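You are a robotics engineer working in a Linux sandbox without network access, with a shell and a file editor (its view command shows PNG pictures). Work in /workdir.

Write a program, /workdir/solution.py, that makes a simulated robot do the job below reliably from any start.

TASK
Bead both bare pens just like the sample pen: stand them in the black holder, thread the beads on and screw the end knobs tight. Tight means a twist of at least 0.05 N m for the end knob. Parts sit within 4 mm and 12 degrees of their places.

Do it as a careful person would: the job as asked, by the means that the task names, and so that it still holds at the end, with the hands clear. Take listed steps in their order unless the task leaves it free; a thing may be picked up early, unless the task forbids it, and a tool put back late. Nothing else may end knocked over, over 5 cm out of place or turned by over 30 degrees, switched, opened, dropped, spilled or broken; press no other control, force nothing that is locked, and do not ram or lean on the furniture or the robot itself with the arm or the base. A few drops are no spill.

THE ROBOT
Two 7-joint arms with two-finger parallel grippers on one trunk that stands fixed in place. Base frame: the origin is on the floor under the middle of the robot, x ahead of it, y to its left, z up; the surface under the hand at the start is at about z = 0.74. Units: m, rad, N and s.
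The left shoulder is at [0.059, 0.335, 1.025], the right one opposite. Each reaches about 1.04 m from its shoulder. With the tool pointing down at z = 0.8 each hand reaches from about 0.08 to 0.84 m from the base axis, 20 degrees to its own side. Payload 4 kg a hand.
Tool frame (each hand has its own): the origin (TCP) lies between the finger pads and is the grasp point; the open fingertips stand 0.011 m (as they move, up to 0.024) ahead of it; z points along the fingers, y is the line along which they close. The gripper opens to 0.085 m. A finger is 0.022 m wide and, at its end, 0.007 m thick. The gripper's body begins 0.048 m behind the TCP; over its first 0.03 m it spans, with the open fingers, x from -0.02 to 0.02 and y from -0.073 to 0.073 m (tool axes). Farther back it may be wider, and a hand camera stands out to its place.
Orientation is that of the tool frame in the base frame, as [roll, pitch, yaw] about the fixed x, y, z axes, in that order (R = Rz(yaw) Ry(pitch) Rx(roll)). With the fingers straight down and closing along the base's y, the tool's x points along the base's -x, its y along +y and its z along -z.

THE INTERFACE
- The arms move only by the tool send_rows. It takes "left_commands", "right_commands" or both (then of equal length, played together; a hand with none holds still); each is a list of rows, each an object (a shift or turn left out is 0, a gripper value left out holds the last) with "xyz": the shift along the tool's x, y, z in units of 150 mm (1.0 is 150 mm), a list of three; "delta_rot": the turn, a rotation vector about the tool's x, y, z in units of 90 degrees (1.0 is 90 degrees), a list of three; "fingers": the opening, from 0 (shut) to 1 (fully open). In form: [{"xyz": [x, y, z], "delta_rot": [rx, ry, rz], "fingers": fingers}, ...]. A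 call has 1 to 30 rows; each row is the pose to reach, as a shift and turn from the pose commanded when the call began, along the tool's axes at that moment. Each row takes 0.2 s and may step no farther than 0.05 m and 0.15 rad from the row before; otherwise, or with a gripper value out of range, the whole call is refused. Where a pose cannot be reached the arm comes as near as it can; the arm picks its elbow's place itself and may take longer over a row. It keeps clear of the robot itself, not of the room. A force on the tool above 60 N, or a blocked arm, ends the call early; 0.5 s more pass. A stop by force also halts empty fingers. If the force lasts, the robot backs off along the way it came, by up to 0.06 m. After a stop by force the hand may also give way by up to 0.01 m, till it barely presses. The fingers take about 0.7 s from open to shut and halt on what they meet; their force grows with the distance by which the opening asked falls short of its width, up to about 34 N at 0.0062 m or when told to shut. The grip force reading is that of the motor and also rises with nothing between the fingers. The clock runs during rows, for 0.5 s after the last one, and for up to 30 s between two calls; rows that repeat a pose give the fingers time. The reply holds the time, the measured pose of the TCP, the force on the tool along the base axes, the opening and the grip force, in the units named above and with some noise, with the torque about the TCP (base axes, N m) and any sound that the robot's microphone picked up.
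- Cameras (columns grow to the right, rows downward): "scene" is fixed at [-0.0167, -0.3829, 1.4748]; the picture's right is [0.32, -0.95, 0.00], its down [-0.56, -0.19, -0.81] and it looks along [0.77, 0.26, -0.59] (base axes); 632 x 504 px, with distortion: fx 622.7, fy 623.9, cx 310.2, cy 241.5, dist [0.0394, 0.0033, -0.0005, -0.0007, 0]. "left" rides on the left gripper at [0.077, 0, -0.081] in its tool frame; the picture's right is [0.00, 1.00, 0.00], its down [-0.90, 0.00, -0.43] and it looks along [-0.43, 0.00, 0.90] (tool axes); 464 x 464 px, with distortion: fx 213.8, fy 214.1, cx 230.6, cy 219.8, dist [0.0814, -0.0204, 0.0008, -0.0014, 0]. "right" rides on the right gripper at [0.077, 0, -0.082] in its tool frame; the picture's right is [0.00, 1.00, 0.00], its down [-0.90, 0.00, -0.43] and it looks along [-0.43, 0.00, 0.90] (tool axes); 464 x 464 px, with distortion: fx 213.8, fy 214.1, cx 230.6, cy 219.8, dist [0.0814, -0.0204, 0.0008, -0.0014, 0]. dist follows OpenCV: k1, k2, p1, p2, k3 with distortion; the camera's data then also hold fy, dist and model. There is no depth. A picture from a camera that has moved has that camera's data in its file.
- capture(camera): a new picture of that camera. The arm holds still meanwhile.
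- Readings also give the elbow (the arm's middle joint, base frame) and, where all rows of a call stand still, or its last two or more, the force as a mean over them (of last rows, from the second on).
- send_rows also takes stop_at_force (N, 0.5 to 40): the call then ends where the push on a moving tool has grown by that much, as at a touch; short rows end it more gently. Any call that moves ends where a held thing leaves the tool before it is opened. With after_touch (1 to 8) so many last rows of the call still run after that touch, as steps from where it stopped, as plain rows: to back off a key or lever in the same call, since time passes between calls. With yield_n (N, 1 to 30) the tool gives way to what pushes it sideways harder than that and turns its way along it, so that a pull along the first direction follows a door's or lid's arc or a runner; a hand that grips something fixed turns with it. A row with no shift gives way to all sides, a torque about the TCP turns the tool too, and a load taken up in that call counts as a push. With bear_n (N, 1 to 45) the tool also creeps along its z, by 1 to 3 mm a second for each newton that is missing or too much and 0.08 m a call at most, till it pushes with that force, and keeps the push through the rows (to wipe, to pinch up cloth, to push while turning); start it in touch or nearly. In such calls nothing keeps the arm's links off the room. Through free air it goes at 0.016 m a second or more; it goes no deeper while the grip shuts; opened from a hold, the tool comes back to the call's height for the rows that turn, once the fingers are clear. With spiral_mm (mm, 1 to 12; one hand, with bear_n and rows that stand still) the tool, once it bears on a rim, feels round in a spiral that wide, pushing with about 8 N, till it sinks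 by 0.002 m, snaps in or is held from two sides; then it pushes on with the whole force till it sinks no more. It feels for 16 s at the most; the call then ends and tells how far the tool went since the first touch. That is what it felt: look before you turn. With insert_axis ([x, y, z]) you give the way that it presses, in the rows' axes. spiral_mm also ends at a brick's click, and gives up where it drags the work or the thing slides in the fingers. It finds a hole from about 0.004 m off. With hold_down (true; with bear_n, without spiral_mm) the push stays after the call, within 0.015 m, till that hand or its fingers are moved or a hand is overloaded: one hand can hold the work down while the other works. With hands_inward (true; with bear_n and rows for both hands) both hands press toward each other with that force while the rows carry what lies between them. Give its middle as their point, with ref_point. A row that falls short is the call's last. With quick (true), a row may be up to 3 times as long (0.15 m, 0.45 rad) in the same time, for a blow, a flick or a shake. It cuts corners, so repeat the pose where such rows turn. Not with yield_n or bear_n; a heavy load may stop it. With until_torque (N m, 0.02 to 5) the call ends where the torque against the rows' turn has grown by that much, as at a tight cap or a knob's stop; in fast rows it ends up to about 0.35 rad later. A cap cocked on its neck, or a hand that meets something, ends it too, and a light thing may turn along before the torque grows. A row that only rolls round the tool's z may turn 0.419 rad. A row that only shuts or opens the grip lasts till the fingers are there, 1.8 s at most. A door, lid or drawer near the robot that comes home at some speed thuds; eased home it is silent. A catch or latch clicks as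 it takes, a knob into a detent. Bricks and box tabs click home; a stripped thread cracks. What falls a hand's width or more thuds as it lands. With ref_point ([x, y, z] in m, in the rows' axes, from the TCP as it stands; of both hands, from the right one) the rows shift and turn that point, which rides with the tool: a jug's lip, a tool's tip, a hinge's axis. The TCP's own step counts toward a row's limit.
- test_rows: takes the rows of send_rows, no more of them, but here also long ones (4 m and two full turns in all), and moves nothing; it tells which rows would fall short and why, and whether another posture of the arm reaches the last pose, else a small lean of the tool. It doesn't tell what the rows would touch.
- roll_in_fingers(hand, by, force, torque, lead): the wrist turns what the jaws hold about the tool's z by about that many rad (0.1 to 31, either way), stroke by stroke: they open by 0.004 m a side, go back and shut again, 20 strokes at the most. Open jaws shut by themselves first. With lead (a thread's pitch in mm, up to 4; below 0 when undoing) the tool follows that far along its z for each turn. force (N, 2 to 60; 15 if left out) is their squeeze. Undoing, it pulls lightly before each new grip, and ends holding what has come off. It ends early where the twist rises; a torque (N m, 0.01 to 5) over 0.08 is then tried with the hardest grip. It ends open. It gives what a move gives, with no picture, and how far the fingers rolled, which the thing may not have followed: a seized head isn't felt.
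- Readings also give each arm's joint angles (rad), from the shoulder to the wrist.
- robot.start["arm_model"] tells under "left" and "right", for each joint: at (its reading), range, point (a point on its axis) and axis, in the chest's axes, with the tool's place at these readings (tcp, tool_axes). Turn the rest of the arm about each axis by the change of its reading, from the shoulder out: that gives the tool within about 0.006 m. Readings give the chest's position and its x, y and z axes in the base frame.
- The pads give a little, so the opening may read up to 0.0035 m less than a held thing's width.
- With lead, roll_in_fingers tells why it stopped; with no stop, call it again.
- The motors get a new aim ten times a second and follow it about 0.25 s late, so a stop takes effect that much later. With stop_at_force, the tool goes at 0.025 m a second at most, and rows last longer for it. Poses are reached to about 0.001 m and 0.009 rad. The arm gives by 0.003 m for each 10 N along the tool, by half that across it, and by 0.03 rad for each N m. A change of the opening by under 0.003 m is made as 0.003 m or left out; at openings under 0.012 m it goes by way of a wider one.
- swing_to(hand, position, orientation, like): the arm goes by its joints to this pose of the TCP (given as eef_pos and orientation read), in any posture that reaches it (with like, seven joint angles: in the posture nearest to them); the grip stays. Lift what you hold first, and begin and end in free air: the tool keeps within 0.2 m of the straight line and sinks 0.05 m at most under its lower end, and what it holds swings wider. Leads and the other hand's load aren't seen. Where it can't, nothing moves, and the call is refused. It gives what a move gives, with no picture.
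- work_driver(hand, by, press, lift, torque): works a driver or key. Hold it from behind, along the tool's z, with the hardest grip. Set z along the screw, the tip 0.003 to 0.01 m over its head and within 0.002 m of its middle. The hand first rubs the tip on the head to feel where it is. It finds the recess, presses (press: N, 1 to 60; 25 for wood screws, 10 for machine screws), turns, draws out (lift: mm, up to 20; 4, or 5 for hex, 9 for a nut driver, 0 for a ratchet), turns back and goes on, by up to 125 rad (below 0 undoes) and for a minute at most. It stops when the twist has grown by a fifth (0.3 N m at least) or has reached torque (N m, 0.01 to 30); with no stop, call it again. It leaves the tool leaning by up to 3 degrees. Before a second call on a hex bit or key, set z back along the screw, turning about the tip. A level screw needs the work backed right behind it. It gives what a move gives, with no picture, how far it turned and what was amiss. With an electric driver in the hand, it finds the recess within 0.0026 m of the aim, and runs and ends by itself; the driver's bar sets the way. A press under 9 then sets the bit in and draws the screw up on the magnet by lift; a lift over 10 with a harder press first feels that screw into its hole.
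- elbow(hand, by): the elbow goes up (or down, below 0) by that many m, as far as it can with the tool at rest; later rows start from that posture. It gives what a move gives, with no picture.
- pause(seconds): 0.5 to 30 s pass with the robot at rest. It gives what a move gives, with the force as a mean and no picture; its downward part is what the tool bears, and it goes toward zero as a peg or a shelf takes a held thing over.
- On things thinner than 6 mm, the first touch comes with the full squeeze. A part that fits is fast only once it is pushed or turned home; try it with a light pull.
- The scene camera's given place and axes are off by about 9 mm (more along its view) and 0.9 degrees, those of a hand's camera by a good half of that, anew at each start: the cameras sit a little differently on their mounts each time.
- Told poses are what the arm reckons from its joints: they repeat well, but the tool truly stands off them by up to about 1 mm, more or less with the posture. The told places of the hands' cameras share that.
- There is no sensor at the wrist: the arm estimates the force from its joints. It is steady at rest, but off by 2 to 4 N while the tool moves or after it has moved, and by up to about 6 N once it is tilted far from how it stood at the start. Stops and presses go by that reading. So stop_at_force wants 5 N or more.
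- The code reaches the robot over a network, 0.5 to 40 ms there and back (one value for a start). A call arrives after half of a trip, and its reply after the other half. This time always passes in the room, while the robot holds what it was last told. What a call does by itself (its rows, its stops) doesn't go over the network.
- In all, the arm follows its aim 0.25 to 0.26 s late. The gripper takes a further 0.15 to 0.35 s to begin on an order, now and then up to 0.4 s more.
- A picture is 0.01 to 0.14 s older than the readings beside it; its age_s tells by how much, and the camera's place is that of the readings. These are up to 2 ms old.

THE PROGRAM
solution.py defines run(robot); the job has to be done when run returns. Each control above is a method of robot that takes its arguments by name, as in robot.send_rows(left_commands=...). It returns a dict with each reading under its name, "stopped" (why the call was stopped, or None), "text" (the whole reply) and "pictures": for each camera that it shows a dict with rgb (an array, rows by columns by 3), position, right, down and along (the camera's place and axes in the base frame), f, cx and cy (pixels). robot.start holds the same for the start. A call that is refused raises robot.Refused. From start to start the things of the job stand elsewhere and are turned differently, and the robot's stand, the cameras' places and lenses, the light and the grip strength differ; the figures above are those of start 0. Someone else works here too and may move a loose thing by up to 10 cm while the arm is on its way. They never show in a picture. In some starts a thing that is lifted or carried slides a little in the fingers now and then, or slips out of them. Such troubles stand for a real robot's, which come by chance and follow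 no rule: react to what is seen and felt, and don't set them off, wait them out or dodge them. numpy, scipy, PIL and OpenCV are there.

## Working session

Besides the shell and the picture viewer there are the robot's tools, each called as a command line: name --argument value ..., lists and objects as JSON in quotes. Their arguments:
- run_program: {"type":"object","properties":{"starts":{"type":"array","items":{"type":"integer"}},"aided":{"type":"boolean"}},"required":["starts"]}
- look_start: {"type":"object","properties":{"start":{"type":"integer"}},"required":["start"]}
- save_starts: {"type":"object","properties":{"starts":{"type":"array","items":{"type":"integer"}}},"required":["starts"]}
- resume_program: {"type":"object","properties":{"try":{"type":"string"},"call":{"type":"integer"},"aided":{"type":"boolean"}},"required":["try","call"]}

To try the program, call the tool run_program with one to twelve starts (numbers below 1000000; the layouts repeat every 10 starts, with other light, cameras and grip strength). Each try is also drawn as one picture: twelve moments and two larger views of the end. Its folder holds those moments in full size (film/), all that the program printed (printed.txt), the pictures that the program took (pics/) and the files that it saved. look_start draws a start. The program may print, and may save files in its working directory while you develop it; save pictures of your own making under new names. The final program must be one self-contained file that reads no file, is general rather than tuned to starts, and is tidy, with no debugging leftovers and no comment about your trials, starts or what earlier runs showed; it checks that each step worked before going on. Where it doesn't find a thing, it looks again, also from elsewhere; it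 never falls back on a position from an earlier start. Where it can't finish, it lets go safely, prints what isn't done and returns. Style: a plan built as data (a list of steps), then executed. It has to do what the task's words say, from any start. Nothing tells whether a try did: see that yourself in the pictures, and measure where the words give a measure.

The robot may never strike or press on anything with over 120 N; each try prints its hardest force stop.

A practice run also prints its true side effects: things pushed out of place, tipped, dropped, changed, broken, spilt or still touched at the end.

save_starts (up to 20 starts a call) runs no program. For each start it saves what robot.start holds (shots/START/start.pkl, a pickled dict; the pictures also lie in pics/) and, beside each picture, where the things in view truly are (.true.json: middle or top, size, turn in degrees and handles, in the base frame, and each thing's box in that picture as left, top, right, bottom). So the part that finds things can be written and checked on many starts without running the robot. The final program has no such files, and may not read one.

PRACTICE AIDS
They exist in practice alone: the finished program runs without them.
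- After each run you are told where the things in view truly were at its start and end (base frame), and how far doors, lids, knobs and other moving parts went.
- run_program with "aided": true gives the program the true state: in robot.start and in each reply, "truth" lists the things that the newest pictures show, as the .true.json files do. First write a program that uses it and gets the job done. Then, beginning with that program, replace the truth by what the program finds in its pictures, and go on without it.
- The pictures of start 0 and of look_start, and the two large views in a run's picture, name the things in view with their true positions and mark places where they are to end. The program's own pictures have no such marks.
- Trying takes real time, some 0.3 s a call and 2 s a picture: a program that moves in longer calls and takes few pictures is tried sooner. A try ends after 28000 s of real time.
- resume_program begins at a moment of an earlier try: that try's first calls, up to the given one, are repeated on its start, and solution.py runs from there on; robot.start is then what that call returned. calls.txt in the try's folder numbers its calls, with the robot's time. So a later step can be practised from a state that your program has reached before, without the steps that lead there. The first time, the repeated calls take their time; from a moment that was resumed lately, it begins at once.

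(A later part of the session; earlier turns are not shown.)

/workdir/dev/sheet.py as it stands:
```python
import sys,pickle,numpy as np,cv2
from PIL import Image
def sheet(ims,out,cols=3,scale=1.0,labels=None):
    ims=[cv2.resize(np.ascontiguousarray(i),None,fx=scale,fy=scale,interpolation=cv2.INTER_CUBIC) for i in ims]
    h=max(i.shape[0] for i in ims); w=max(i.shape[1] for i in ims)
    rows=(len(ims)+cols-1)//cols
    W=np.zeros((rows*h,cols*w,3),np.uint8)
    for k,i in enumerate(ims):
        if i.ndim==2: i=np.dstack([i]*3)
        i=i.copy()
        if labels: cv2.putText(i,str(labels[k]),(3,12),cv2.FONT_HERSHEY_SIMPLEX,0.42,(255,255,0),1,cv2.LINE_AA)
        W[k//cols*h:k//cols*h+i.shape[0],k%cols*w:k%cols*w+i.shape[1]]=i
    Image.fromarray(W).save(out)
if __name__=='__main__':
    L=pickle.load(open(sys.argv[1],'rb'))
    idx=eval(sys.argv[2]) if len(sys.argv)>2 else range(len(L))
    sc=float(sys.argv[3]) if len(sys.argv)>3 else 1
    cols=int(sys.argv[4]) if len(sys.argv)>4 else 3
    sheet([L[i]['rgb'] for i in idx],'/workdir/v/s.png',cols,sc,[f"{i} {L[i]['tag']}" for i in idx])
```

View /workdir/v/s.png

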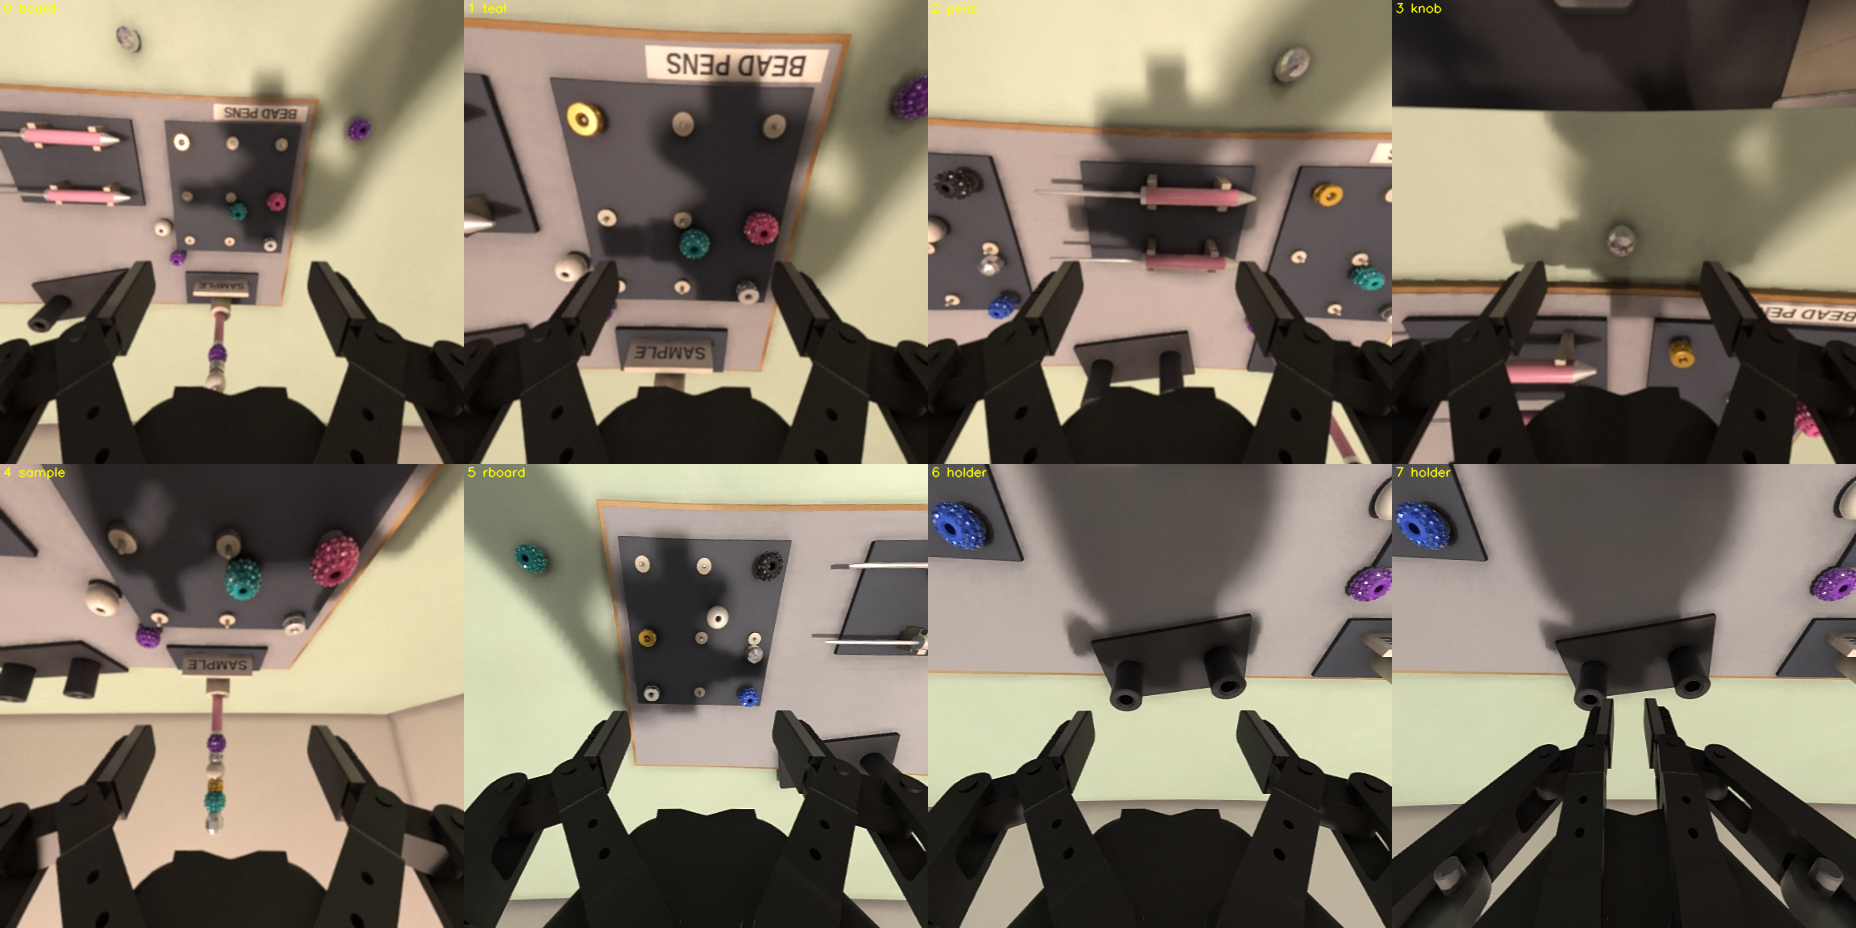

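```bash
cd /workdir; python3 -c "
import sys; sys.path.insert(0,'dev')
from sheet import *
L=pickle.load(open('runs/002_start0/log.pkl','rb'))
c=[L[2]['rgb'][150:290,95:335],L[6]['rgb'][130:270,130:370],L[1]['rgb'][170:310,90:330],L[4]['rgb'][235:375,100:340],L[3]['rgb'][200:340,110:350],L[5]['rgb'][130:270,130:370]]
sheet(c,'v/s.png',2,3.8)
print(L[2]['state']['truth'][:2])
"
```

```text
[{'name': 'pen holder', 'centre': [0.83, -0.025, 0.77], 'size': [0.13, 0.07, 0.044], 'yaw': 100.0, 'tilt': 0, 'foot_top_z': [0.748, 0.792]}, {'name': 'bare pen', 'centre': [0.621, -0.008, 0.772], 'size': [0.012, 0.012, 0.15], 'yaw': -2.0, 'tilt': 90, 'foot_top_z': [0.766, 0.778]}]
```

View /workdir/v/s.png

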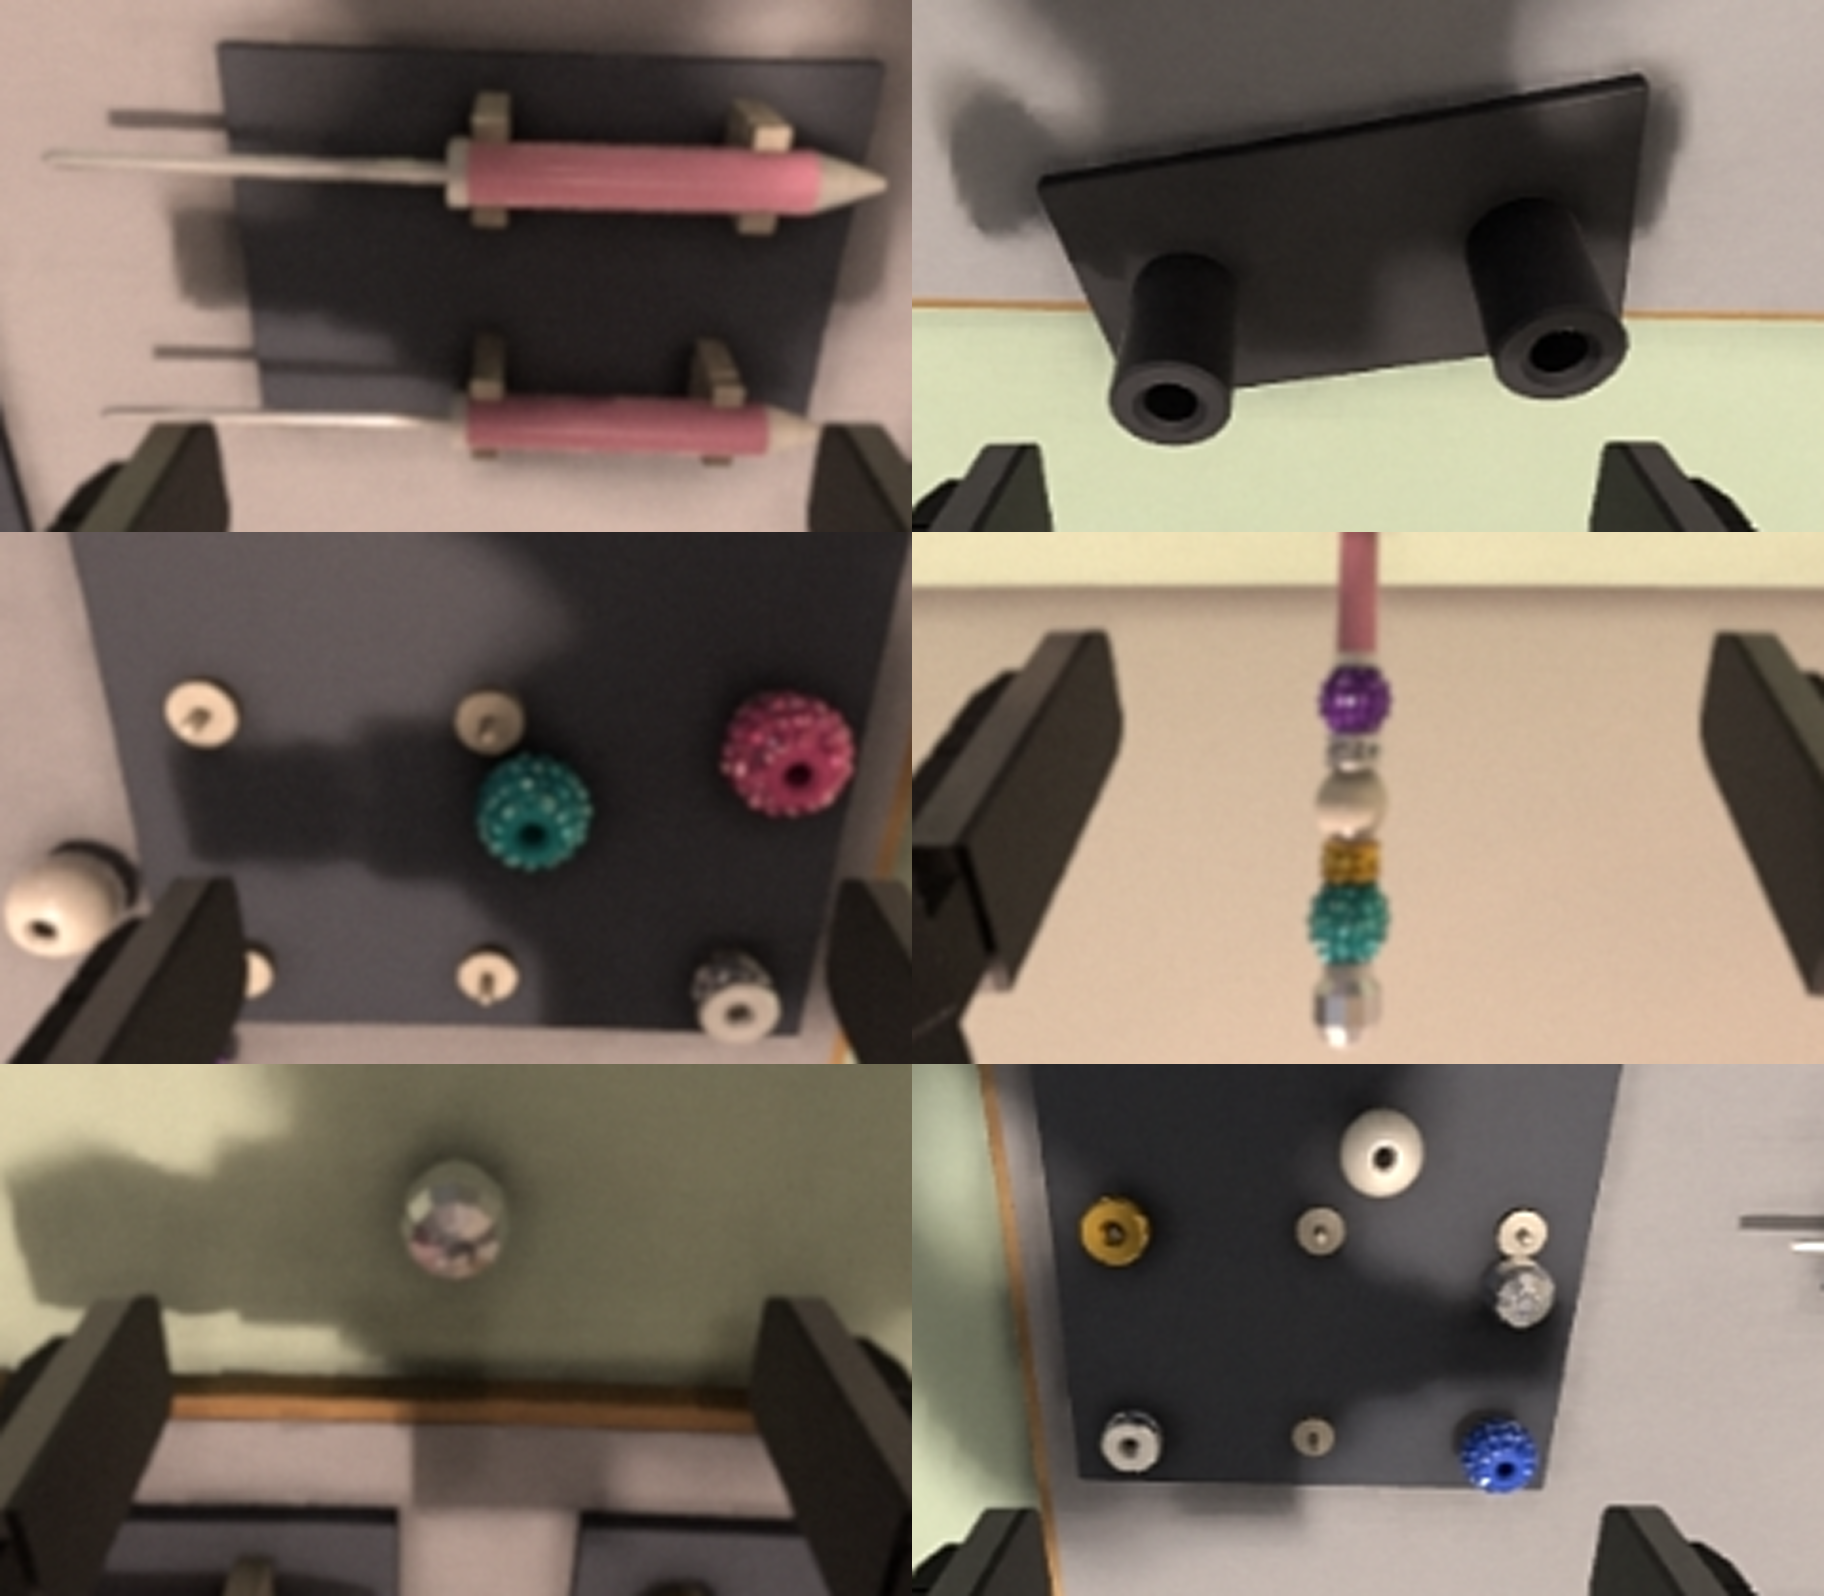

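```bash
cd /workdir; cat > dev/base1.py <<'EOF'
import numpy as np, cv2, pickle, time
from scipy.spatial.transform import Rotation as Rot
D=np.pi/180
def Rz(a): return Rot.from_euler('z',a).as_matrix()
def Ry(a): return Rot.from_euler('y',a).as_matrix()
def Rx(a): return Rot.from_euler('x',a).as_matrix()
def att(az,tilt,roll=0.): return Rz(az)@Ry(-tilt)@Rx(roll)@np.diag([1.,-1.,-1.])
CAM=np.array([0.077,0,-0.081])
class Bot:
    def __init__(s,robot):
        s.r=robot; s.last=dict(robot.start); s.log=[]
        s.cmd={h:s.pose(h) for h in ('left','right')}
        s.ang={}
        for h in s.cmd:
            R=s.cmd[h][1]; az=np.arctan2(R[0,1],-R[1,1])
            ref=-np.pi+(2.5-s.last[h+'_joint angles'][6])
            s.ang[h]=np.array([az+2*np.pi*np.round((ref-az)/(2*np.pi)),0.,0.])
    def pose(s,h):
        return np.array(s.last[h+'_eef_pos']),Rot.from_euler('xyz',s.last[h+'_orientation']).as_matrix()
    def upd(s,rep):
        s.last.update(rep); return rep
    def rows(s,h,poses,fingers=None):
        p0,R0=s.cmd[h]; rows=[]
        for q,Q in poses:
            row={'xyz':list(R0.T@(q-p0)/0.15),'delta_rot':list(Rot.from_matrix(R0.T@Q).as_rotvec()/(np.pi/2))}
            if fingers is not None: row['fingers']=min(1,fingers/0.085)
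            rows.append(row)
        return rows
    def move(s,h,p,ang=None,fingers=None,step=0.04,rstep=0.13,hold=0,ref=(0,0,0),**kw):
        ref=np.array(ref,float)
        p0,R0=s.cmd[h]; a0=s.ang[h]; p0=p0+R0@ref
        a=a0 if ang is None else np.array(list(ang)+[0.]*(3-len(ang)))
        p=np.array(p,float)
        n=max(1,int(np.ceil(max(np.linalg.norm(p-p0)/step,np.abs(a-a0).sum()/rstep))))
        poses=[]
        for i in range(1,n+1):
            R=att(*(a0+(a-a0)*i/n)); poses.append((p0+(p-p0)*i/n-R@ref,R))
        poses+=[poses[-1]]*hold
        s.ang[h]=a
        while poses:
            ch,poses=poses[:30],poses[30:]
            rep=s.upd(s.r.send_rows(**{h+'_commands':s.rows(h,ch,fingers)},**kw))
            s.cmd[h]=ch[-1]
            if rep['stopped'] or 'bear_n' in kw:
                s.cmd[h]=s.pose(h)
            if rep['stopped']:
                print('STOP',rep['stopped']); break
        e=np.linalg.norm(s.pose(h)[0]-s.cmd[h][0])
        if e>0.003: print('ERR',e,p,a/D,rep['text'][:300])
        return rep
    def grip(s,h,w,n=1):
        return s.upd(s.r.send_rows(**{h+'_commands':[{'fingers':min(1,w/0.085)}]*n}))
    def snap(s,c,tag=''):
        rep=s.upd(s.r.capture(camera=c))
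        pic=dict(rep['pictures'][c]); pic['tag']=tag; pic['cam']=c
        pic['state']={k:v for k,v in s.last.items() if k not in('pictures','text','arm_model')}
        s.log.append(pic); return pic
    def save(s,name='log.pkl'):
        pickle.dump(s.log,open(name,'wb'))
    def show(s,h,tag=''):
        L=s.last
        print(tag,'p',L[h+'_eef_pos'],'err',np.round((s.pose(h)[0]-s.cmd[h][0])*1000,1),np.round(Rot.from_matrix(s.pose(h)[1]@s.cmd[h][1].T).as_rotvec(),3),'F',L[h+'_ft_force'],'T',L[h+'_wrist_torque'],'w',L[h+'_width'],L[h+'_grasp_force'],'q',L[h+'_joint angles'])
def look(target,az,tilt,dist,off=18*D):
    R=att(az,tilt)
    return np.array(target)-R@(CAM+dist*np.array([-np.sin(off),0,np.cos(off)]))
EOF
cat > dev/e2.py <<'EOF'
def run(robot):
    b=Bot(robot); print(b.ang)
    for h,T,side in (('left',[0.68,0.17,0.753],1),('right',[0.672,-0.188,0.753],-1)):
        for az,tilt,d in [(-180,0,.26),(-180,-18,.26),(-135,0,.24),(-90,0,.26),(-90,18,.24),(-45,18,.26),(0,18,.24),(0,18,.32),(0,40,.28),(45,18,.26),(70,10,.25),(0,30,.24)]:
            p=look(T,az*D,tilt*D,d)
            if h=='left' and p[2]<0.93 and az in(-90,-135): p[2]+=0.03
            b.move(h,p,(az*D,tilt*D),hold=1); b.show(h,f'{az} {tilt}')
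            b.snap(h,f'cal {az} {tilt}')
        b.move(h,[0.62,0.5*side,0.90],(0,20*D))
        for w in (0.085,0.06,0.04,0.02,0.0):
            b.grip(h,w); b.snap(h,f'w {b.last[h+"_width"]}')
        b.grip(h,0.085)
    b.save()
EOF
cat dev/base1.py dev/e2.py > solution.py
```

```text
(no output)
```

run_program --starts '[0]' --aided true

```text
start 0: the program ran to its end; ended at 67 s after 72 calls; force stops 0; side effects: none; picture: runs/003_start0/film.png
truly, at the start (base frame, m): pen holder middle [0.83, -0.025, 0.77], turned 100.0 degrees; bare pen middle [0.621, -0.008, 0.772], turned -2.0 degrees; purple rhinestone bead middle [0.765, 0.101, 0.756], turned 57.0 degrees; silver spacer middle [0.741, 0.217, 0.761], turned 178.0 degrees; pearl bead middle [0.653, -0.175, 0.761], turned 165.0 degrees; gold spacer middle [0.625, 0.122, 0.761], turned 178.0 degrees; teal rhinestone bead middle [0.611, -0.325, 0.748], turned 110.0 degrees; bare pen middle [0.675, -0.009, 0.772], turned -2.0 degrees; purple rhinestone bead middle [0.616, 0.296, 0.748], turned -53.0 degrees; silver spacer middle [0.727, -0.239, 0.761], turned 178.0 degrees; pearl bead middle [0.722, 0.088, 0.756], turned 131.0 degrees; gold spacer middle [0.671, -0.237, 0.761], turned 178.0 degrees; teal rhinestone bead middle [0.698, 0.177, 0.761], turned 93.0 degrees; end knob middle [0.687, -0.14, 0.761], turned 134.0 degrees; end knob middle [0.546, 0.083, 0.748], turned -150.0 degrees; pink rhinestone bead middle [0.684, 0.218, 0.765], turned 178.0 degrees
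truly, at the end (base frame, m): pen holder middle [0.83, -0.025, 0.77], turned 100.0 degrees; bare pen middle [0.621, -0.008, 0.772], turned -2.0 degrees; purple rhinestone bead middle [0.765, 0.101, 0.756], turned 57.0 degrees; silver spacer middle [0.741, 0.217, 0.761], turned 178.0 degrees; pearl bead middle [0.653, -0.175, 0.761], turned 165.0 degrees; gold spacer middle [0.625, 0.122, 0.761], turned 178.0 degrees; teal rhinestone bead middle [0.611, -0.325, 0.748], turned 110.0 degrees; bare pen middle [0.675, -0.009, 0.772], turned -2.0 degrees; purple rhinestone bead middle [0.616, 0.296, 0.748], turned -53.0 degrees; silver spacer middle [0.727, -0.239, 0.761], turned 178.0 degrees; pearl bead middle [0.722, 0.088, 0.756], turned 131.0 degrees; gold spacer middle [0.671, -0.237, 0.761], turned 178.0 degrees; teal rhinestone bead middle [0.698, 0.177, 0.761], turned 93.0 degrees; end knob middle [0.687, -0.14, 0.761], turned 134.0 degrees; end knob middle [0.546, 0.083, 0.748], turned -150.0 degrees; sample pen middle [0.826, 0.156, 0.833], turned -92.0 degrees
5003, 0.9003]
left_orientation: [-3.14, -0.35, 0.0]
left_ft_force: [-0.7, -0.8, -0.1]
left_wrist_torque: [0.03, 0.06, 0.36]
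left_width: 0.0851
left_grasp_force: 0.0
left_joint angles: [-0.475, 0.592, -0.176, 1.618, -0.03, 0.609, 0.367]
left_elbow: [0.265, 0.442, 
0 40 p [0.6494, -0.2048, 0.9755] err [ 89.2 -16.8  74.4] [ 0.851  0.329 -2.265] F [-1.1, -2.1, 0.3] T [0.31, -0.19, 0.11] w 0.0851 0.0 q [-0.161, 1.333, -2.016, 0.951, 1.635, 2.049, 3.063]
ERR 0.04921173662650026 [ 0.63791676 -0.22208324  0.91217011] [45. 18.  0.] clock: 51.5
left_eef_pos: [0.6195, 0.5002, 0.9002]
left_orientation: [-3.14, -0.35, 0.0]
left_ft_force: [-1.0, -0.9, 0.3]
left_wrist_torque: [0.08, 0.09, 0.29]
left_width: 0.0851
left_grasp_force: 0.1
left_joint angles: [-0.475, 0.592, -0.176, 1.618, -0.03, 0.609, 0.367]
left_elbow: [0.265, 0.442, 1
45 18 p [0.6071, -0.2163, 0.9501] err [-30.8   5.8  37.9] [ 0.74   0.327 -2.642] F [-0.1, -2.6, 1.6] T [0.32, 0.18, 0.35] w 0.0851 0.0 q [-0.435, 1.325, -1.93, 1.641, 1.618, 1.751, 3.06]
ERR 0.07002547097199065 [ 0.66277523 -0.21334484  0.90742668] [70. 10.  0.] clock: 52.3
left_eef_pos: [0.6195, 0.5004, 0.9004]
left_orientation: [-3.14, -0.35, 0.0]
left_ft_force: [-1.1, -1.0, -0.1]
left_wrist_torque: [0.09, 0.03, 0.35]
left_width: 0.0851
left_grasp_force: 0.0
left_joint angles: [-0.475, 0.592, -0.176, 1.618, -0.03, 0.609, 0.367]
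left_elbow: [0.265, 0.442, 
70 10 p [0.607, -0.2171, 0.9496] err [-55.8  -3.8  42.2] [-0.634 -0.33   2.995] F [1.6, -3.1, 1.2] T [0.43, 0.32, 0.29] w 0.0851 0.1 q [-0.443, 1.306, -1.904, 1.641, 1.599, 1.723, 3.06]
ERR 0.11931337795595827 [ 0.59591724 -0.188       0.87910737] [ 0. 30.  0.] clock: 55.7
left_eef_pos: [0.6196, 0.5002, 0.9004]
left_orientation: [-3.14, -0.35, 0.0]
left_ft_force: [-1.6, -1.8, -0.1]
left_wrist_torque: [0.16, -0.08, 0.32]
left_width: 0.0851
left_grasp_force: 0.1
left_joint angles: [-0.475, 0.592, -0.176, 1.618, -0.03, 0.609, 0.367]
left_elbow: [0.265, 0.442,
0 30 p [0.6794, -0.2422, 0.9449] err [ 83.5 -54.2  65.8] [-0.639 -0.325  3.   ] F [0.0, -1.5, 0.5] T [0.05, -0.01, 0.08] w 0.0851 0.2 q [-0.262, 1.29, -1.702, 0.703, 1.23, 1.85, 2.595]
ERR 0.5736549049733647 [ 0.62 -0.5   0.9 ] [ 0. 20.  0.] clock: 58.7
left_eef_pos: [0.6195, 0.5002, 0.9003]
left_orientation: [-3.14, -0.35, 0.0]
left_ft_force: [-1.4, -1.9, -1.2]
left_wrist_torque: [0.24, -0.26, 0.42]
left_width: 0.0851
left_grasp_force: 0.1
left_joint angles: [-0.475, 0.592, -0.176, 1.618, -0.03, 0.609, 0.367]
left_elbow: [0.265, 0.442,
```

```bash
cd /workdir; grep -E "^(-?[0-9]+ -?[0-9]+ p|\{|STOP)" runs/003_start0/printed.txt | sed -e 's/ T \[[^]]*\] w [0-9.]* [0-9.]*//' | cut -c1-200; python3 -c "
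import pickle
for s in range(20):
    d=pickle.load(open(f'shots/{s}/start.pkl','rb'))
    print(s,[ (d[h+'_eef_pos'],round(d[h+'_orientation'][2],2),d[h+'_joint angles'][6], d[h+'_joint angles'][2]) for h in ('left','right')], d['chest position'])
"
```

```text
{'left': array([-3.14318531,  0.        ,  0.        ]), 'right': array([-3.14318649,  0.        ,  0.        ])}
-180 0 p [0.6764, 0.17, 0.9186] err [-0.3  0.  -0.7] [ 0.002 -0.    -0.001] F [-1.5, 1.2, -1.1] q [0.024, 0.979, -0.668, 0.85, 0.546, 1.449, 2.628]
-180 -18 p [0.6252, 0.1705, 0.91] err [-0.2  0.5 -0.1] [ 0.002  0.    -0.   ] F [0.1, -0.2, -0.4] q [-0.047, 0.675, -0.623, 1.545, 0.7, 0.834, 2.299]
-135 0 p [0.6818, 0.172, 0.9301] err [-0.2 -0.  -0.2] [0.001 0.001 0.002] F [-0.3, -0.6, -1.6] q [0.082, 0.953, -0.496, 0.796, 0.401, 1.464, 1.923]
-90 0 p [0.6799, 0.1671, 0.9497] err [-0.1  0.4  0.4] [-0.002  0.004 -0.   ] F [-1.1, -0.2, -1.4] q [0.14, 0.922, -0.349, 0.756, 0.274, 1.497, 1.196]
-90 18 p [0.6801, 0.2188, 0.9227] err [0.1 0.6 0.5] [-0.002 -0.003 -0.002] F [-0.5, 0.1, 0.3] q [-0.18, 0.909, -0.506, 0.977, 0.084, 1.274, 1.412]
-45 18 p [0.6458, 0.2045, 0.9112] err [-0.1  0.4 -1. ] [ 0.001 -0.     0.002] F [-0.5, -0.7, 0.6] q [-0.058, 0.658, -0.281, 1.454, -0.021, 0.794, 0.651]
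0 18 p [0.6319, 0.1699, 0.8923] err [ 0.1 -0.1  0.1] [-0.002  0.    -0.002] F [-0.9, -0.1, -2.8] q [0.419, 0.62, 0.157, 1.567, -0.002, 0.658, -0.3]
0 18 p [0.6316, 0.1701, 0.9719] err [-0.2  0.1 -0.3] [-0.002  0.    -0.003] F [-2.4, 0.7, -1.2] q [0.419, 0.527, 0.161, 1.447, 0.007, 0.871, -0.293]
0 40 p [0.5676, 0.1707, 0.9003] err [-0.6  0.7 -0.8] [-0.003 -0.003  0.005] F [-0.9, -1.1, -1.1] q [0.977, 0.508, 0.681, 2.159, 0.227, -0.077, -0.705]
45 18 p [0.6458, 0.1361, 0.9113] err [-0.1  0.2 -0.9] [ 0.001  0.001 -0.001] F [-1.4, -0.3, -0.4] q [0.766, 0.815, 0.614, 1.222, -0.169, 1.07, -1.058]
70 10 p [0.6706, 0.145, 0.9065] err [-0.2  0.3 -0.9] [0.004 0.006 0.002] F [-2.2, 1.2, -0.2] q [0.611, 0.956, 0.63, 0.901, -0.333, 1.381, -1.377]
0 30 p [0.6032, 0.1705, 0.8786] err [-0.7  0.5 -0.5] [ 0.001 -0.001  0.   ] F [-1.4, -1.4, -0.7] q [0.628, 0.55, 0.342, 1.908, 0.047, 0.216, -0.422]
-180 0 p [0.6685, -0.1875, 0.9187] err [-0.2  0.5 -0.6] [-0.002  0.    -0.002] F [-1.4, -2.2, 0.5] q [-0.127, 1.082, -1.124, 0.913, 0.922, 1.557, 2.471]
-180 -18 p [0.6174, -0.1885, 0.9103] err [-0.  -0.5  0.2] [-0.002 -0.002  0.001] F [0.5, -2.7, -0.4] q [-0.318, 0.862, -1.138, 1.585, 1.114, 1.075, 2.051]
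-135 0 p [0.6711, -0.1865, 0.9002] err [-2.9 -0.5 -0.1] [ 0.01  -0.013 -0.045] F [-0.7, -2.2, 1.7] q [-0.162, 1.375, -1.792, 0.958, 1.538, 1.847, 3.06]
-90 0 p [0.6703, -0.1872, 0.9004] err [ -1.7   4.1 -18.9] [ 0.016 -0.009 -0.83 ] F [-1.2, -0.8, -0.7] q [-0.161, 1.389, -1.827, 0.965, 1.569, 1.868, 3.054]
-90 18 p [0.6704, -0.1873, 0.9003] err [ -1.6 -47.5   8.1] [ 0.312 -0.139 -0.822] F [-1.3, -1.0, -0.8] q [-0.161, 1.389, -1.827, 0.963, 1.569, 1.868, 3.056]
-45 18 p [0.67, -0.1877, 0.9003] err [ 32.1 -33.8 -11.9] [ 0.374 -0.009 -1.591] F [0.2, -3.5, -0.2] q [-0.155, 1.419, -1.899, 0.972, 1.632, 1.906, 3.06]
0 18 p [0.67, -0.1877, 0.9001] err [46.2  0.3  7.9] [ 0.399  0.152 -2.365] F [-0.8, -3.4, 0.2] q [-0.155, 1.419, -1.897, 0.974, 1.632, 1.906, 3.06]
0 18 p [0.6493, -0.2047, 0.9757] err [ 25.5 -16.7   3.5] [ 0.399  0.152 -2.365] F [-1.1, -2.1, 0.2] q [-0.161, 1.333, -2.016, 0.951, 1.634, 2.049, 3.063]
0 40 p [0.6494, -0.2048, 0.9755] err [ 89.2 -16.8  74.4] [ 0.851  0.329 -2.265] F [-1.1, -2.1, 0.3] q [-0.161, 1.333, -2.016, 0.951, 1.635, 2.049, 3.063]
45 18 p [0.6071, -0.2163, 0.9501] err [-30.8   5.8  37.9] [ 0.74   0.327 -2.642] F [-0.1, -2.6, 1.6] q [-0.435, 1.325, -1.93, 1.641, 1.618, 1.751, 3.06]
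70 10 p [0.607, -0.2171, 0.9496] err [-55.8  -3.8  42.2] [-0.634 -0.33   2.995] F [1.6, -3.1, 1.2] q [-0.443, 1.306, -1.904, 1.641, 1.599, 1.723, 3.06]
0 30 p [0.6794, -0.2422, 0.9449] err [ 83.5 -54.2  65.8] [-0.639 -0.325  3.   ] F [0.0, -1.5, 0.5] q [-0.262, 1.29, -1.702, 0.703, 1.23, 1.85, 2.595]
0 [([0.52, 0.1573, 1.0244], 3.14, 2.466, -0.791), ([0.469, -0.2747, 1.0178], 3.14, 2.339, -1.44)] [0.0001, 0.0002, 1.0247]
1 [([0.515, 0.1768, 1.0141], -3.14, 2.531, -0.705), ([0.555, -0.4152, 1.0267], 3.14, -2.477, 1.173)] [-0.0002, -0.0001, 1.0248]
2 [([0.4182, 0.1912, 1.0996], 3.14, 2.676, -0.489), ([0.4062, -0.217, 1.0853], 3.14, 2.456, -1.293)] [-0.0, 0.0001, 1.0248]
3 [([0.5092, 0.1902, 1.0345], 3.14, 2.574, -0.702), ([0.4901, -0.2348, 1.0168], 3.14, 2.468, -1.086)] [0.0002, 0.0001, 1.0249]
4 [([0.4434, 0.1225, 1.0373], 3.14, 2.4, -0.712), ([0.4688, -0.2747, 1.0314], 3.14, 2.367, -1.435)] [0.0001, 0.0001, 1.0249]
5 [([0.4396, 0.1346, 1.0558], -3.14, 2.536, -0.443), ([0.4843, -0.2468, 1.0009], 3.14, 2.409, -1.196)] [-0.0001, -0.0, 1.0248]
6 [([0.4787, 0.2579, 0.9946], -3.14, 2.731, -0.653), ([0.4431, -0.1234, 1.0769], 3.14, 2.484, -0.543)] [0.0002, 0.0001, 1.0245]
7 [([0.4344, 0.1488, 1.075], 3.14, 2.428, -0.855), ([0.4025, -0.2228, 1.0932], -3.14, 2.295, -1.552)] [0.0002, -0.0, 1.0248]
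8 [([0.4295, 0.1643, 1.0752], -3.14, 2.463, -0.881), ([0.4585, -0.2918, 1.0488], 3.14, 2.409, -1.484)] [0.0002, 0.0, 1.0249]
9 [([0.4766, 0.2608, 1.0405], 3.14, 2.737, -0.733), ([0.5224, -0.1493, 0.9942], -3.14, 2.464, -0.712)] [0.0002, 0.0, 1.0248]
10 [([0.416, 0.1961, 1.083], 3.14, 2.684, -0.496), ([0.5012, -0.2107, 1.0019], 3.14, 2.438, -1.005)] [0.0001, -0.0, 1.0247]
11 [([0.4329, 0.155, 1.0883], 3.14, 2.461, -0.836), ([0.4489, -0.3064, 1.0689], -3.14, 2.464, -1.515)] [0.0001, 0.0, 1.0249]
12 [([0.493, 0.2293, 1.0381], 3.14, 2.412, -1.203), ([0.5106, -0.1858, 1.037], -3.14, 2.508, -0.827)] [0.0, -0.0, 1.0249]
13 [([0.4919, 0.2289, 1.0083], 3.14, 2.632, -0.731), ([0.4355, -0.1482, 1.0778], 3.14, 2.492, -0.686)] [-0.0001, 0.0001, 1.0248]
14 [([0.5104, 0.1854, 1.0472], 3.14, 2.487, -0.892), ([0.4292, -0.1645, 1.077], 3.14, 2.503, -0.782)] [-0.0, -0.0001, 1.0248]
15 [([0.4443, 0.1167, 1.0873], 3.14, 2.496, -0.478), ([0.4115, -0.2063, 1.0825], 3.14, 2.423, -1.265)] [0.0, 0.0001, 1.0248]
16 [([0.4152, 0.1971, 1.0736], 3.14, 2.702, -0.417), ([0.4432, -0.1231, 1.0442], 3.14, 2.447, -0.604)] [0.0, 0.0001, 1.0246]
17 [([0.5242, 0.1445, 0.998], -3.14, 2.475, -0.674), ([0.508, -0.3453, 0.995], -3.14, -2.642, 1.087)] [0.0, 0.0, 1.0247]
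18 [([0.5094, 0.1917, 1.0017], -3.14, 2.597, -0.611), ([0.4571, -0.2934, 1.0706], -3.14, 2.471, -1.449)] [0.0, -0.0001, 1.0247]
19 [([0.5424, 0.3426, 1.0059], 3.14, -2.707, 0.963), ([0.5258, -0.1381, 1.0125], 3.14, 2.505, -0.6)] [0.0, -0.0, 1.0249]
```

```bash
cd /workdir; cat > dev/cam.py <<'EOF'
import numpy as np, cv2, pickle
from scipy.spatial.transform import Rotation as Rot
class View:
    def __init__(s,pic,cal=None):
        s.rgb=pic['rgb']; s.pic=pic
        R=np.array([pic['right'],pic['down'],pic['along']],float).T
        u,_,vt=np.linalg.svd(R); s.R0=u@vt; s.p0=np.array(pic['position'],float)
        s.K=np.array([[pic['f'],0,pic['cx']],[0,pic.get('fy',pic['f']),pic['cy']],[0,0,1.]])
        s.dist=np.array(pic.get('dist',np.zeros(5)),float)
        s.set(np.zeros(6) if cal is None else cal)
    def set(s,cal):
        s.R=s.R0@Rot.from_rotvec(cal[3:6]).as_matrix(); s.p=s.p0+s.R0@cal[:3]
    def px(s,P):
        c=(np.asarray(P,float)-s.p)@s.R
        z=np.maximum(c[...,2],1e-6)
        x,y=c[...,0]/z,c[...,1]/z
        r2=x*x+y*y; k1,k2,p1,p2,k3=s.dist
        q=np.minimum(r2,3.0)
        g=1+q*(k1+q*(k2+q*k3))
        xd=x*g+2*p1*x*y+p2*(r2+2*x*x); yd=y*g+p1*(r2+2*y*y)+2*p2*x*y
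        return np.stack([s.K[0,0]*xd+s.K[0,2],s.K[1,1]*yd+s.K[1,2]],-1)
    def ray(s,uv):
        uv=np.asarray(uv,float)
        n=cv2.undistortPointsIter(uv.reshape(-1,1,2),s.K,s.dist,None,None,(3,30,1e-9)).reshape(-1,2)
        d=np.c_[n,np.ones(len(n))]@s.R.T
        return (d/np.linalg.norm(d,axis=1,keepdims=True)).reshape(uv.shape[:-1]+(3,))
    def on(s,uv,z):
        d=s.ray(uv); return s.p+d*((z-s.p[2])/d[...,2])[...,None]
    def ortho(s,x0,x1,y0,y1,z,res):
        X,Y=np.meshgrid(np.arange(x1,x0,-res),np.arange(y1,y0,-res),indexing='ij')
        uv=s.px(np.stack([X,Y,np.full_like(X,z)],-1)).astype(np.float32)
        return cv2.remap(s.rgb,uv[...,0],uv[...,1],cv2.INTER_CUBIC)
EOF
python3 -c "
import sys; sys.path.insert(0,'dev')
from sheet import *; from cam import *
L=pickle.load(open('runs/003_start0/log.pkl','rb'))
sheet([View(L[i]).ortho(0.52,0.85,-0.1,0.33,0.753,0.001) for i in range(12)],'v/s.png',4,1,[L[i]['tag'] for i in range(12)])
"
```

```text
(no output)
```

View /workdir/v/s.png

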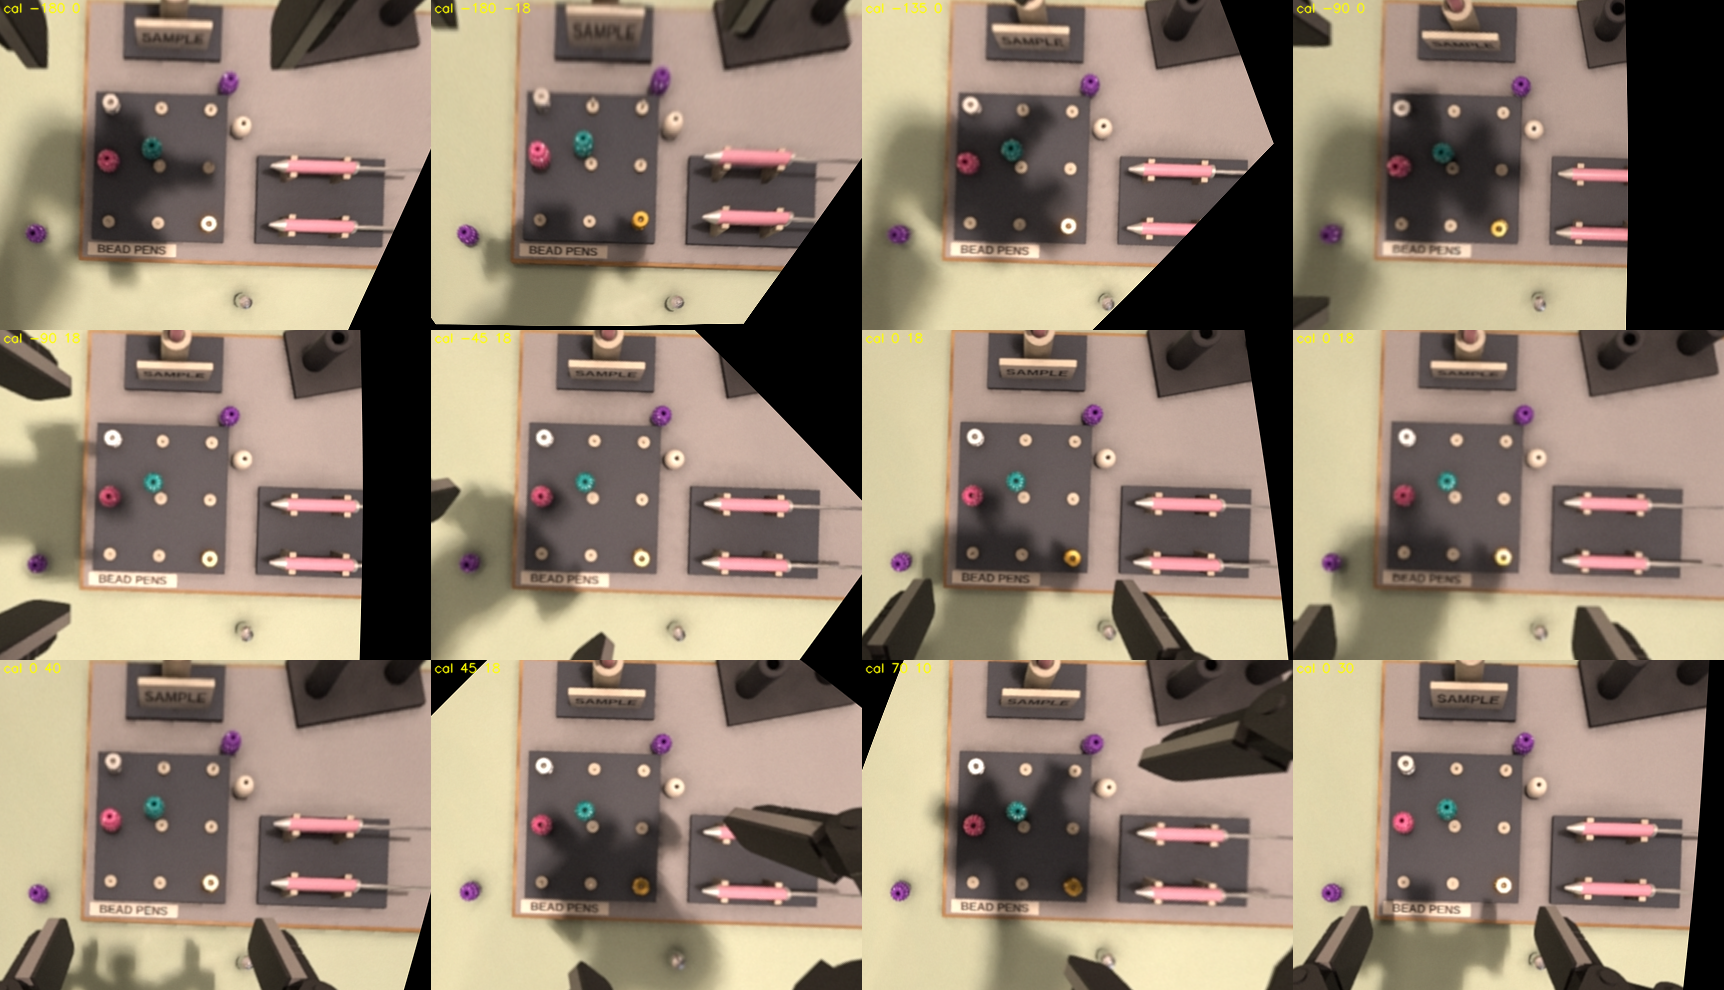

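```bash
cd /workdir; cat > dev/cal1.py <<'EOF'
import sys; sys.path.insert(0,'dev')
from cam import *
from scipy.optimize import least_squares
from scipy import ndimage as ni
np.set_printoptions(precision=3,suppress=True,linewidth=160)
def samp(img,uv):
    uv=uv.astype(np.float32); return ni.map_coordinates(img,[uv[...,1],uv[...,0]],order=1,mode='nearest')
def circle(v,c,r,w=0.003,sign=-1,it=3):
    g=v.rgb.astype(float).mean(2)
    th=np.linspace(0,2*np.pi,32,endpoint=False); E=np.c_[np.cos(th),np.sin(th),0*th]
    c=np.array(c,float)
    for _ in range(it):
        rr=r+np.linspace(-w,w,25)
        I=samp(g,v.px(c+E[:,None]*rr[None,:,None]))
        G=np.maximum(sign*np.diff(I,axis=1),0)**2
        rm=(rr[1:]+rr[:-1])/2
        e=(G*rm).sum(1)/(G.sum(1)+1e-9)
        A=np.c_[E[:,:2],np.ones(32)]; W=np.ones(32)
        for k in range(4):
            x=np.linalg.lstsq(A*W[:,None],e*W,rcond=None)[0]; res=e-A@x; W=1/np.sqrt(1+(res/0.0003)**2)
        c[:2]+=x[:2]
    return c,x[2],np.sqrt(np.mean(res**2))
if __name__=='__main__':
    L=pickle.load(open('runs/003_start0/log.pkl','rb'))
    V=[View(L[i]) for i in range(12)]
    a=np.radians(-2.0); ex=np.array([np.cos(a),np.sin(a),0]); ey=np.array([-np.sin(a),np.cos(a),0])
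    o=np.array([0.625,0.122,0.756])
    ids=[(0,1),(0,2),(1,0),(1,1),(2,0),(2,1)]
    P=np.array([o+ex*0.057*i+ey*0.049*j for i,j in ids])
    obs=[]
    for k,v in enumerate(V):
        g=np.log(v.rgb.astype(float).mean(2)+5)
        th=np.linspace(0,2*np.pi,8,endpoint=False); E=np.c_[np.cos(th),np.sin(th),0*th]
        S=np.stack(np.meshgrid(np.arange(-.015,.015,.001),np.arange(-.015,.015,.001),[0]),-1).reshape(-1,3)
        Q=S[:,None,None]+P[None,:,None]
        sc=(samp(g,v.px(Q+E*0.0035))-samp(g,v.px(Q+E*0.008))).mean((1,2))
        s=S[sc.argmax()]
        for j,p in enumerate(P):
            c,r,e=circle(v,p+s,0.0055)
            if e<0.0005: obs.append((k,j,v.px(c)))
        print(k,s*1000,r*1000,e*1000)
    def f(x):
        for v in V: v.set(x[:6])
        Pn=x[6:].reshape(-1,3)
        return np.concatenate([V[k].px(Pn[j])-uv for k,j,uv in obs])
    r=least_squares(f,np.r_[np.zeros(6),P.ravel()],loss='soft_l1',f_scale=0.3,x_scale=0.001)
    print(len(obs),r.x[:3]*1000,np.degrees(r.x[3:6]),np.sqrt(np.mean(r.fun**2)))
    print(r.x[6:].reshape(-1,3)*1000); print(P*1000)
    C=np.linalg.inv(r.jac.T@r.jac)*np.mean(r.fun**2); print(np.sqrt(np.diag(C))[:9]*1000)
    F=r.fun.reshape(-1,2)
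    for k in range(12): 
        m=[i for i,o in enumerate(obs) if o[0]==k]; print(k,F[m].mean(0),F[m].std(0))
    np.save('dev/cal_l0.npy',r.x[:6])
EOF
python3 dev/cal1.py
```

```text
0 [0. 2. 0.] 5.863697384499448 0.04675229916534278
1 [1. 1. 0.] 6.052603399107429 0.3918868313901368
2 [-1.  2.  0.] 5.841820245162024 0.09879534694066303
3 [-2.  1.  0.] 5.892773677175046 0.062465195375510915
4 [-2.  1.  0.] 5.840665216042968 0.053594524695207334
5 [-1.  0.  0.] 5.792899821866085 0.055359995130938006
6 [-1.  0.  0.] 5.847199344181497 0.04103388034506671
7 [0. 0. 0.] 5.853588681088996 0.08076663503851755
8 [0. 0. 0.] 5.902189675168661 0.05572321077187576
9 [0. 0. 0.] 5.835049184272613 0.0468324828660346
10 [0. 0. 0.] 5.851025256565761 0.03368494548165113
11 [0. 0. 0.] 5.799588017659636 0.0658891527206914
71 [ 0.095 -0.313 -1.549] [-0.123 -0.209 -0.174] 0.1039248673350057
[[626.515 171.263 757.77 ]
 [627.942 219.9   757.739]
 [681.614 120.972 758.108]
 [683.005 169.562 757.989]
 [738.081 119.364 758.434]
 [739.52  167.931 758.401]]
[[626.71  170.97  756.   ]
 [628.42  219.94  756.   ]
 [681.965 120.011 756.   ]
 [683.675 168.981 756.   ]
 [738.931 118.021 756.   ]
 [740.641 166.992 756.   ]]
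[0.198 0.216 0.842 0.704 1.031 3.804 0.179 0.208 0.159]
0 [-0.166 -0.058] [0.054 0.125]
1 [ 0.185 -0.005] [0.033 0.051]
2 [-0.023  0.108] [0.051 0.047]
3 [ 0.037 -0.059] [0.042 0.043]
4 [-0.062 -0.069] [0.025 0.054]
5 [-0.116  0.084] [0.05  0.056]
6 [ 0.004 -0.036] [0.025 0.038]
7 [0.065 0.072] [0.045 0.048]
8 [ 0.078 -0.038] [0.065 0.04 ]
9 [-0.168  0.036] [0.046 0.109]
10 [ 0.042 -0.05 ] [0.071 0.122]
11 [0.103 0.026] [0.014 0.051]
```

```bash
cd /workdir; python3 -c "
import sys; sys.path.insert(0,'dev')
from sheet import *; from cam import *
L=pickle.load(open('runs/003_start0/log.pkl','rb'))
L2=pickle.load(open('runs/002_start0/log.pkl','rb'))
cal=np.load('dev/cal_l0.npy')*np.array([1,1,0,1,1,1])
def grid(im,x1,y1,res,st=0.01):
    im=im.copy()
    for x in np.arange(np.floor(x1/st)*st,x1-im.shape[0]*res,-st):
        r=int(round((x1-x)/res)); im[r,::4]=(255,255,0); cv2.putText(im,'%d'%round(x*1000),(0,r),0,0.35,(255,0,0))
    for y in np.arange(np.floor(y1/st)*st,y1-im.shape[1]*res,-st):
        r=int(round((y1-y)/res)); im[::4,r]=(255,255,0); cv2.putText(im,'%d'%round(y*1000),(r,10),0,0.35,(255,0,0))
    return im
a=grid(View(L2[2],cal).ortho(0.60,0.70,-0.10,0.09,0.772,0.0002),0.70,0.09,0.0002)
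b=grid(View(L[8],cal).ortho(0.78,0.88,-0.10,0.09,0.792,0.0002),0.88,0.09,0.0002)
sheet([a,b],'v/s.png',2,1)
"
```

```text
Traceback (most recent call last):
  File "<string>", line 14, in <module>
    a=grid(View(L2[2],cal).ortho(0.60,0.70,-0.10,0.09,0.772,0.0002),0.70,0.09,0.0002)
  File "<string>", line 10, in grid
    r=int(round((x1-x)/res)); im[r,::4]=(255,255,0); cv2.putText(im,'%d'%round(x*1000),(0,r),0,0.35,(255,0,0))
                              ~~^^^^^^^
IndexError: index 500 is out of bounds for axis 0 with size 500
```

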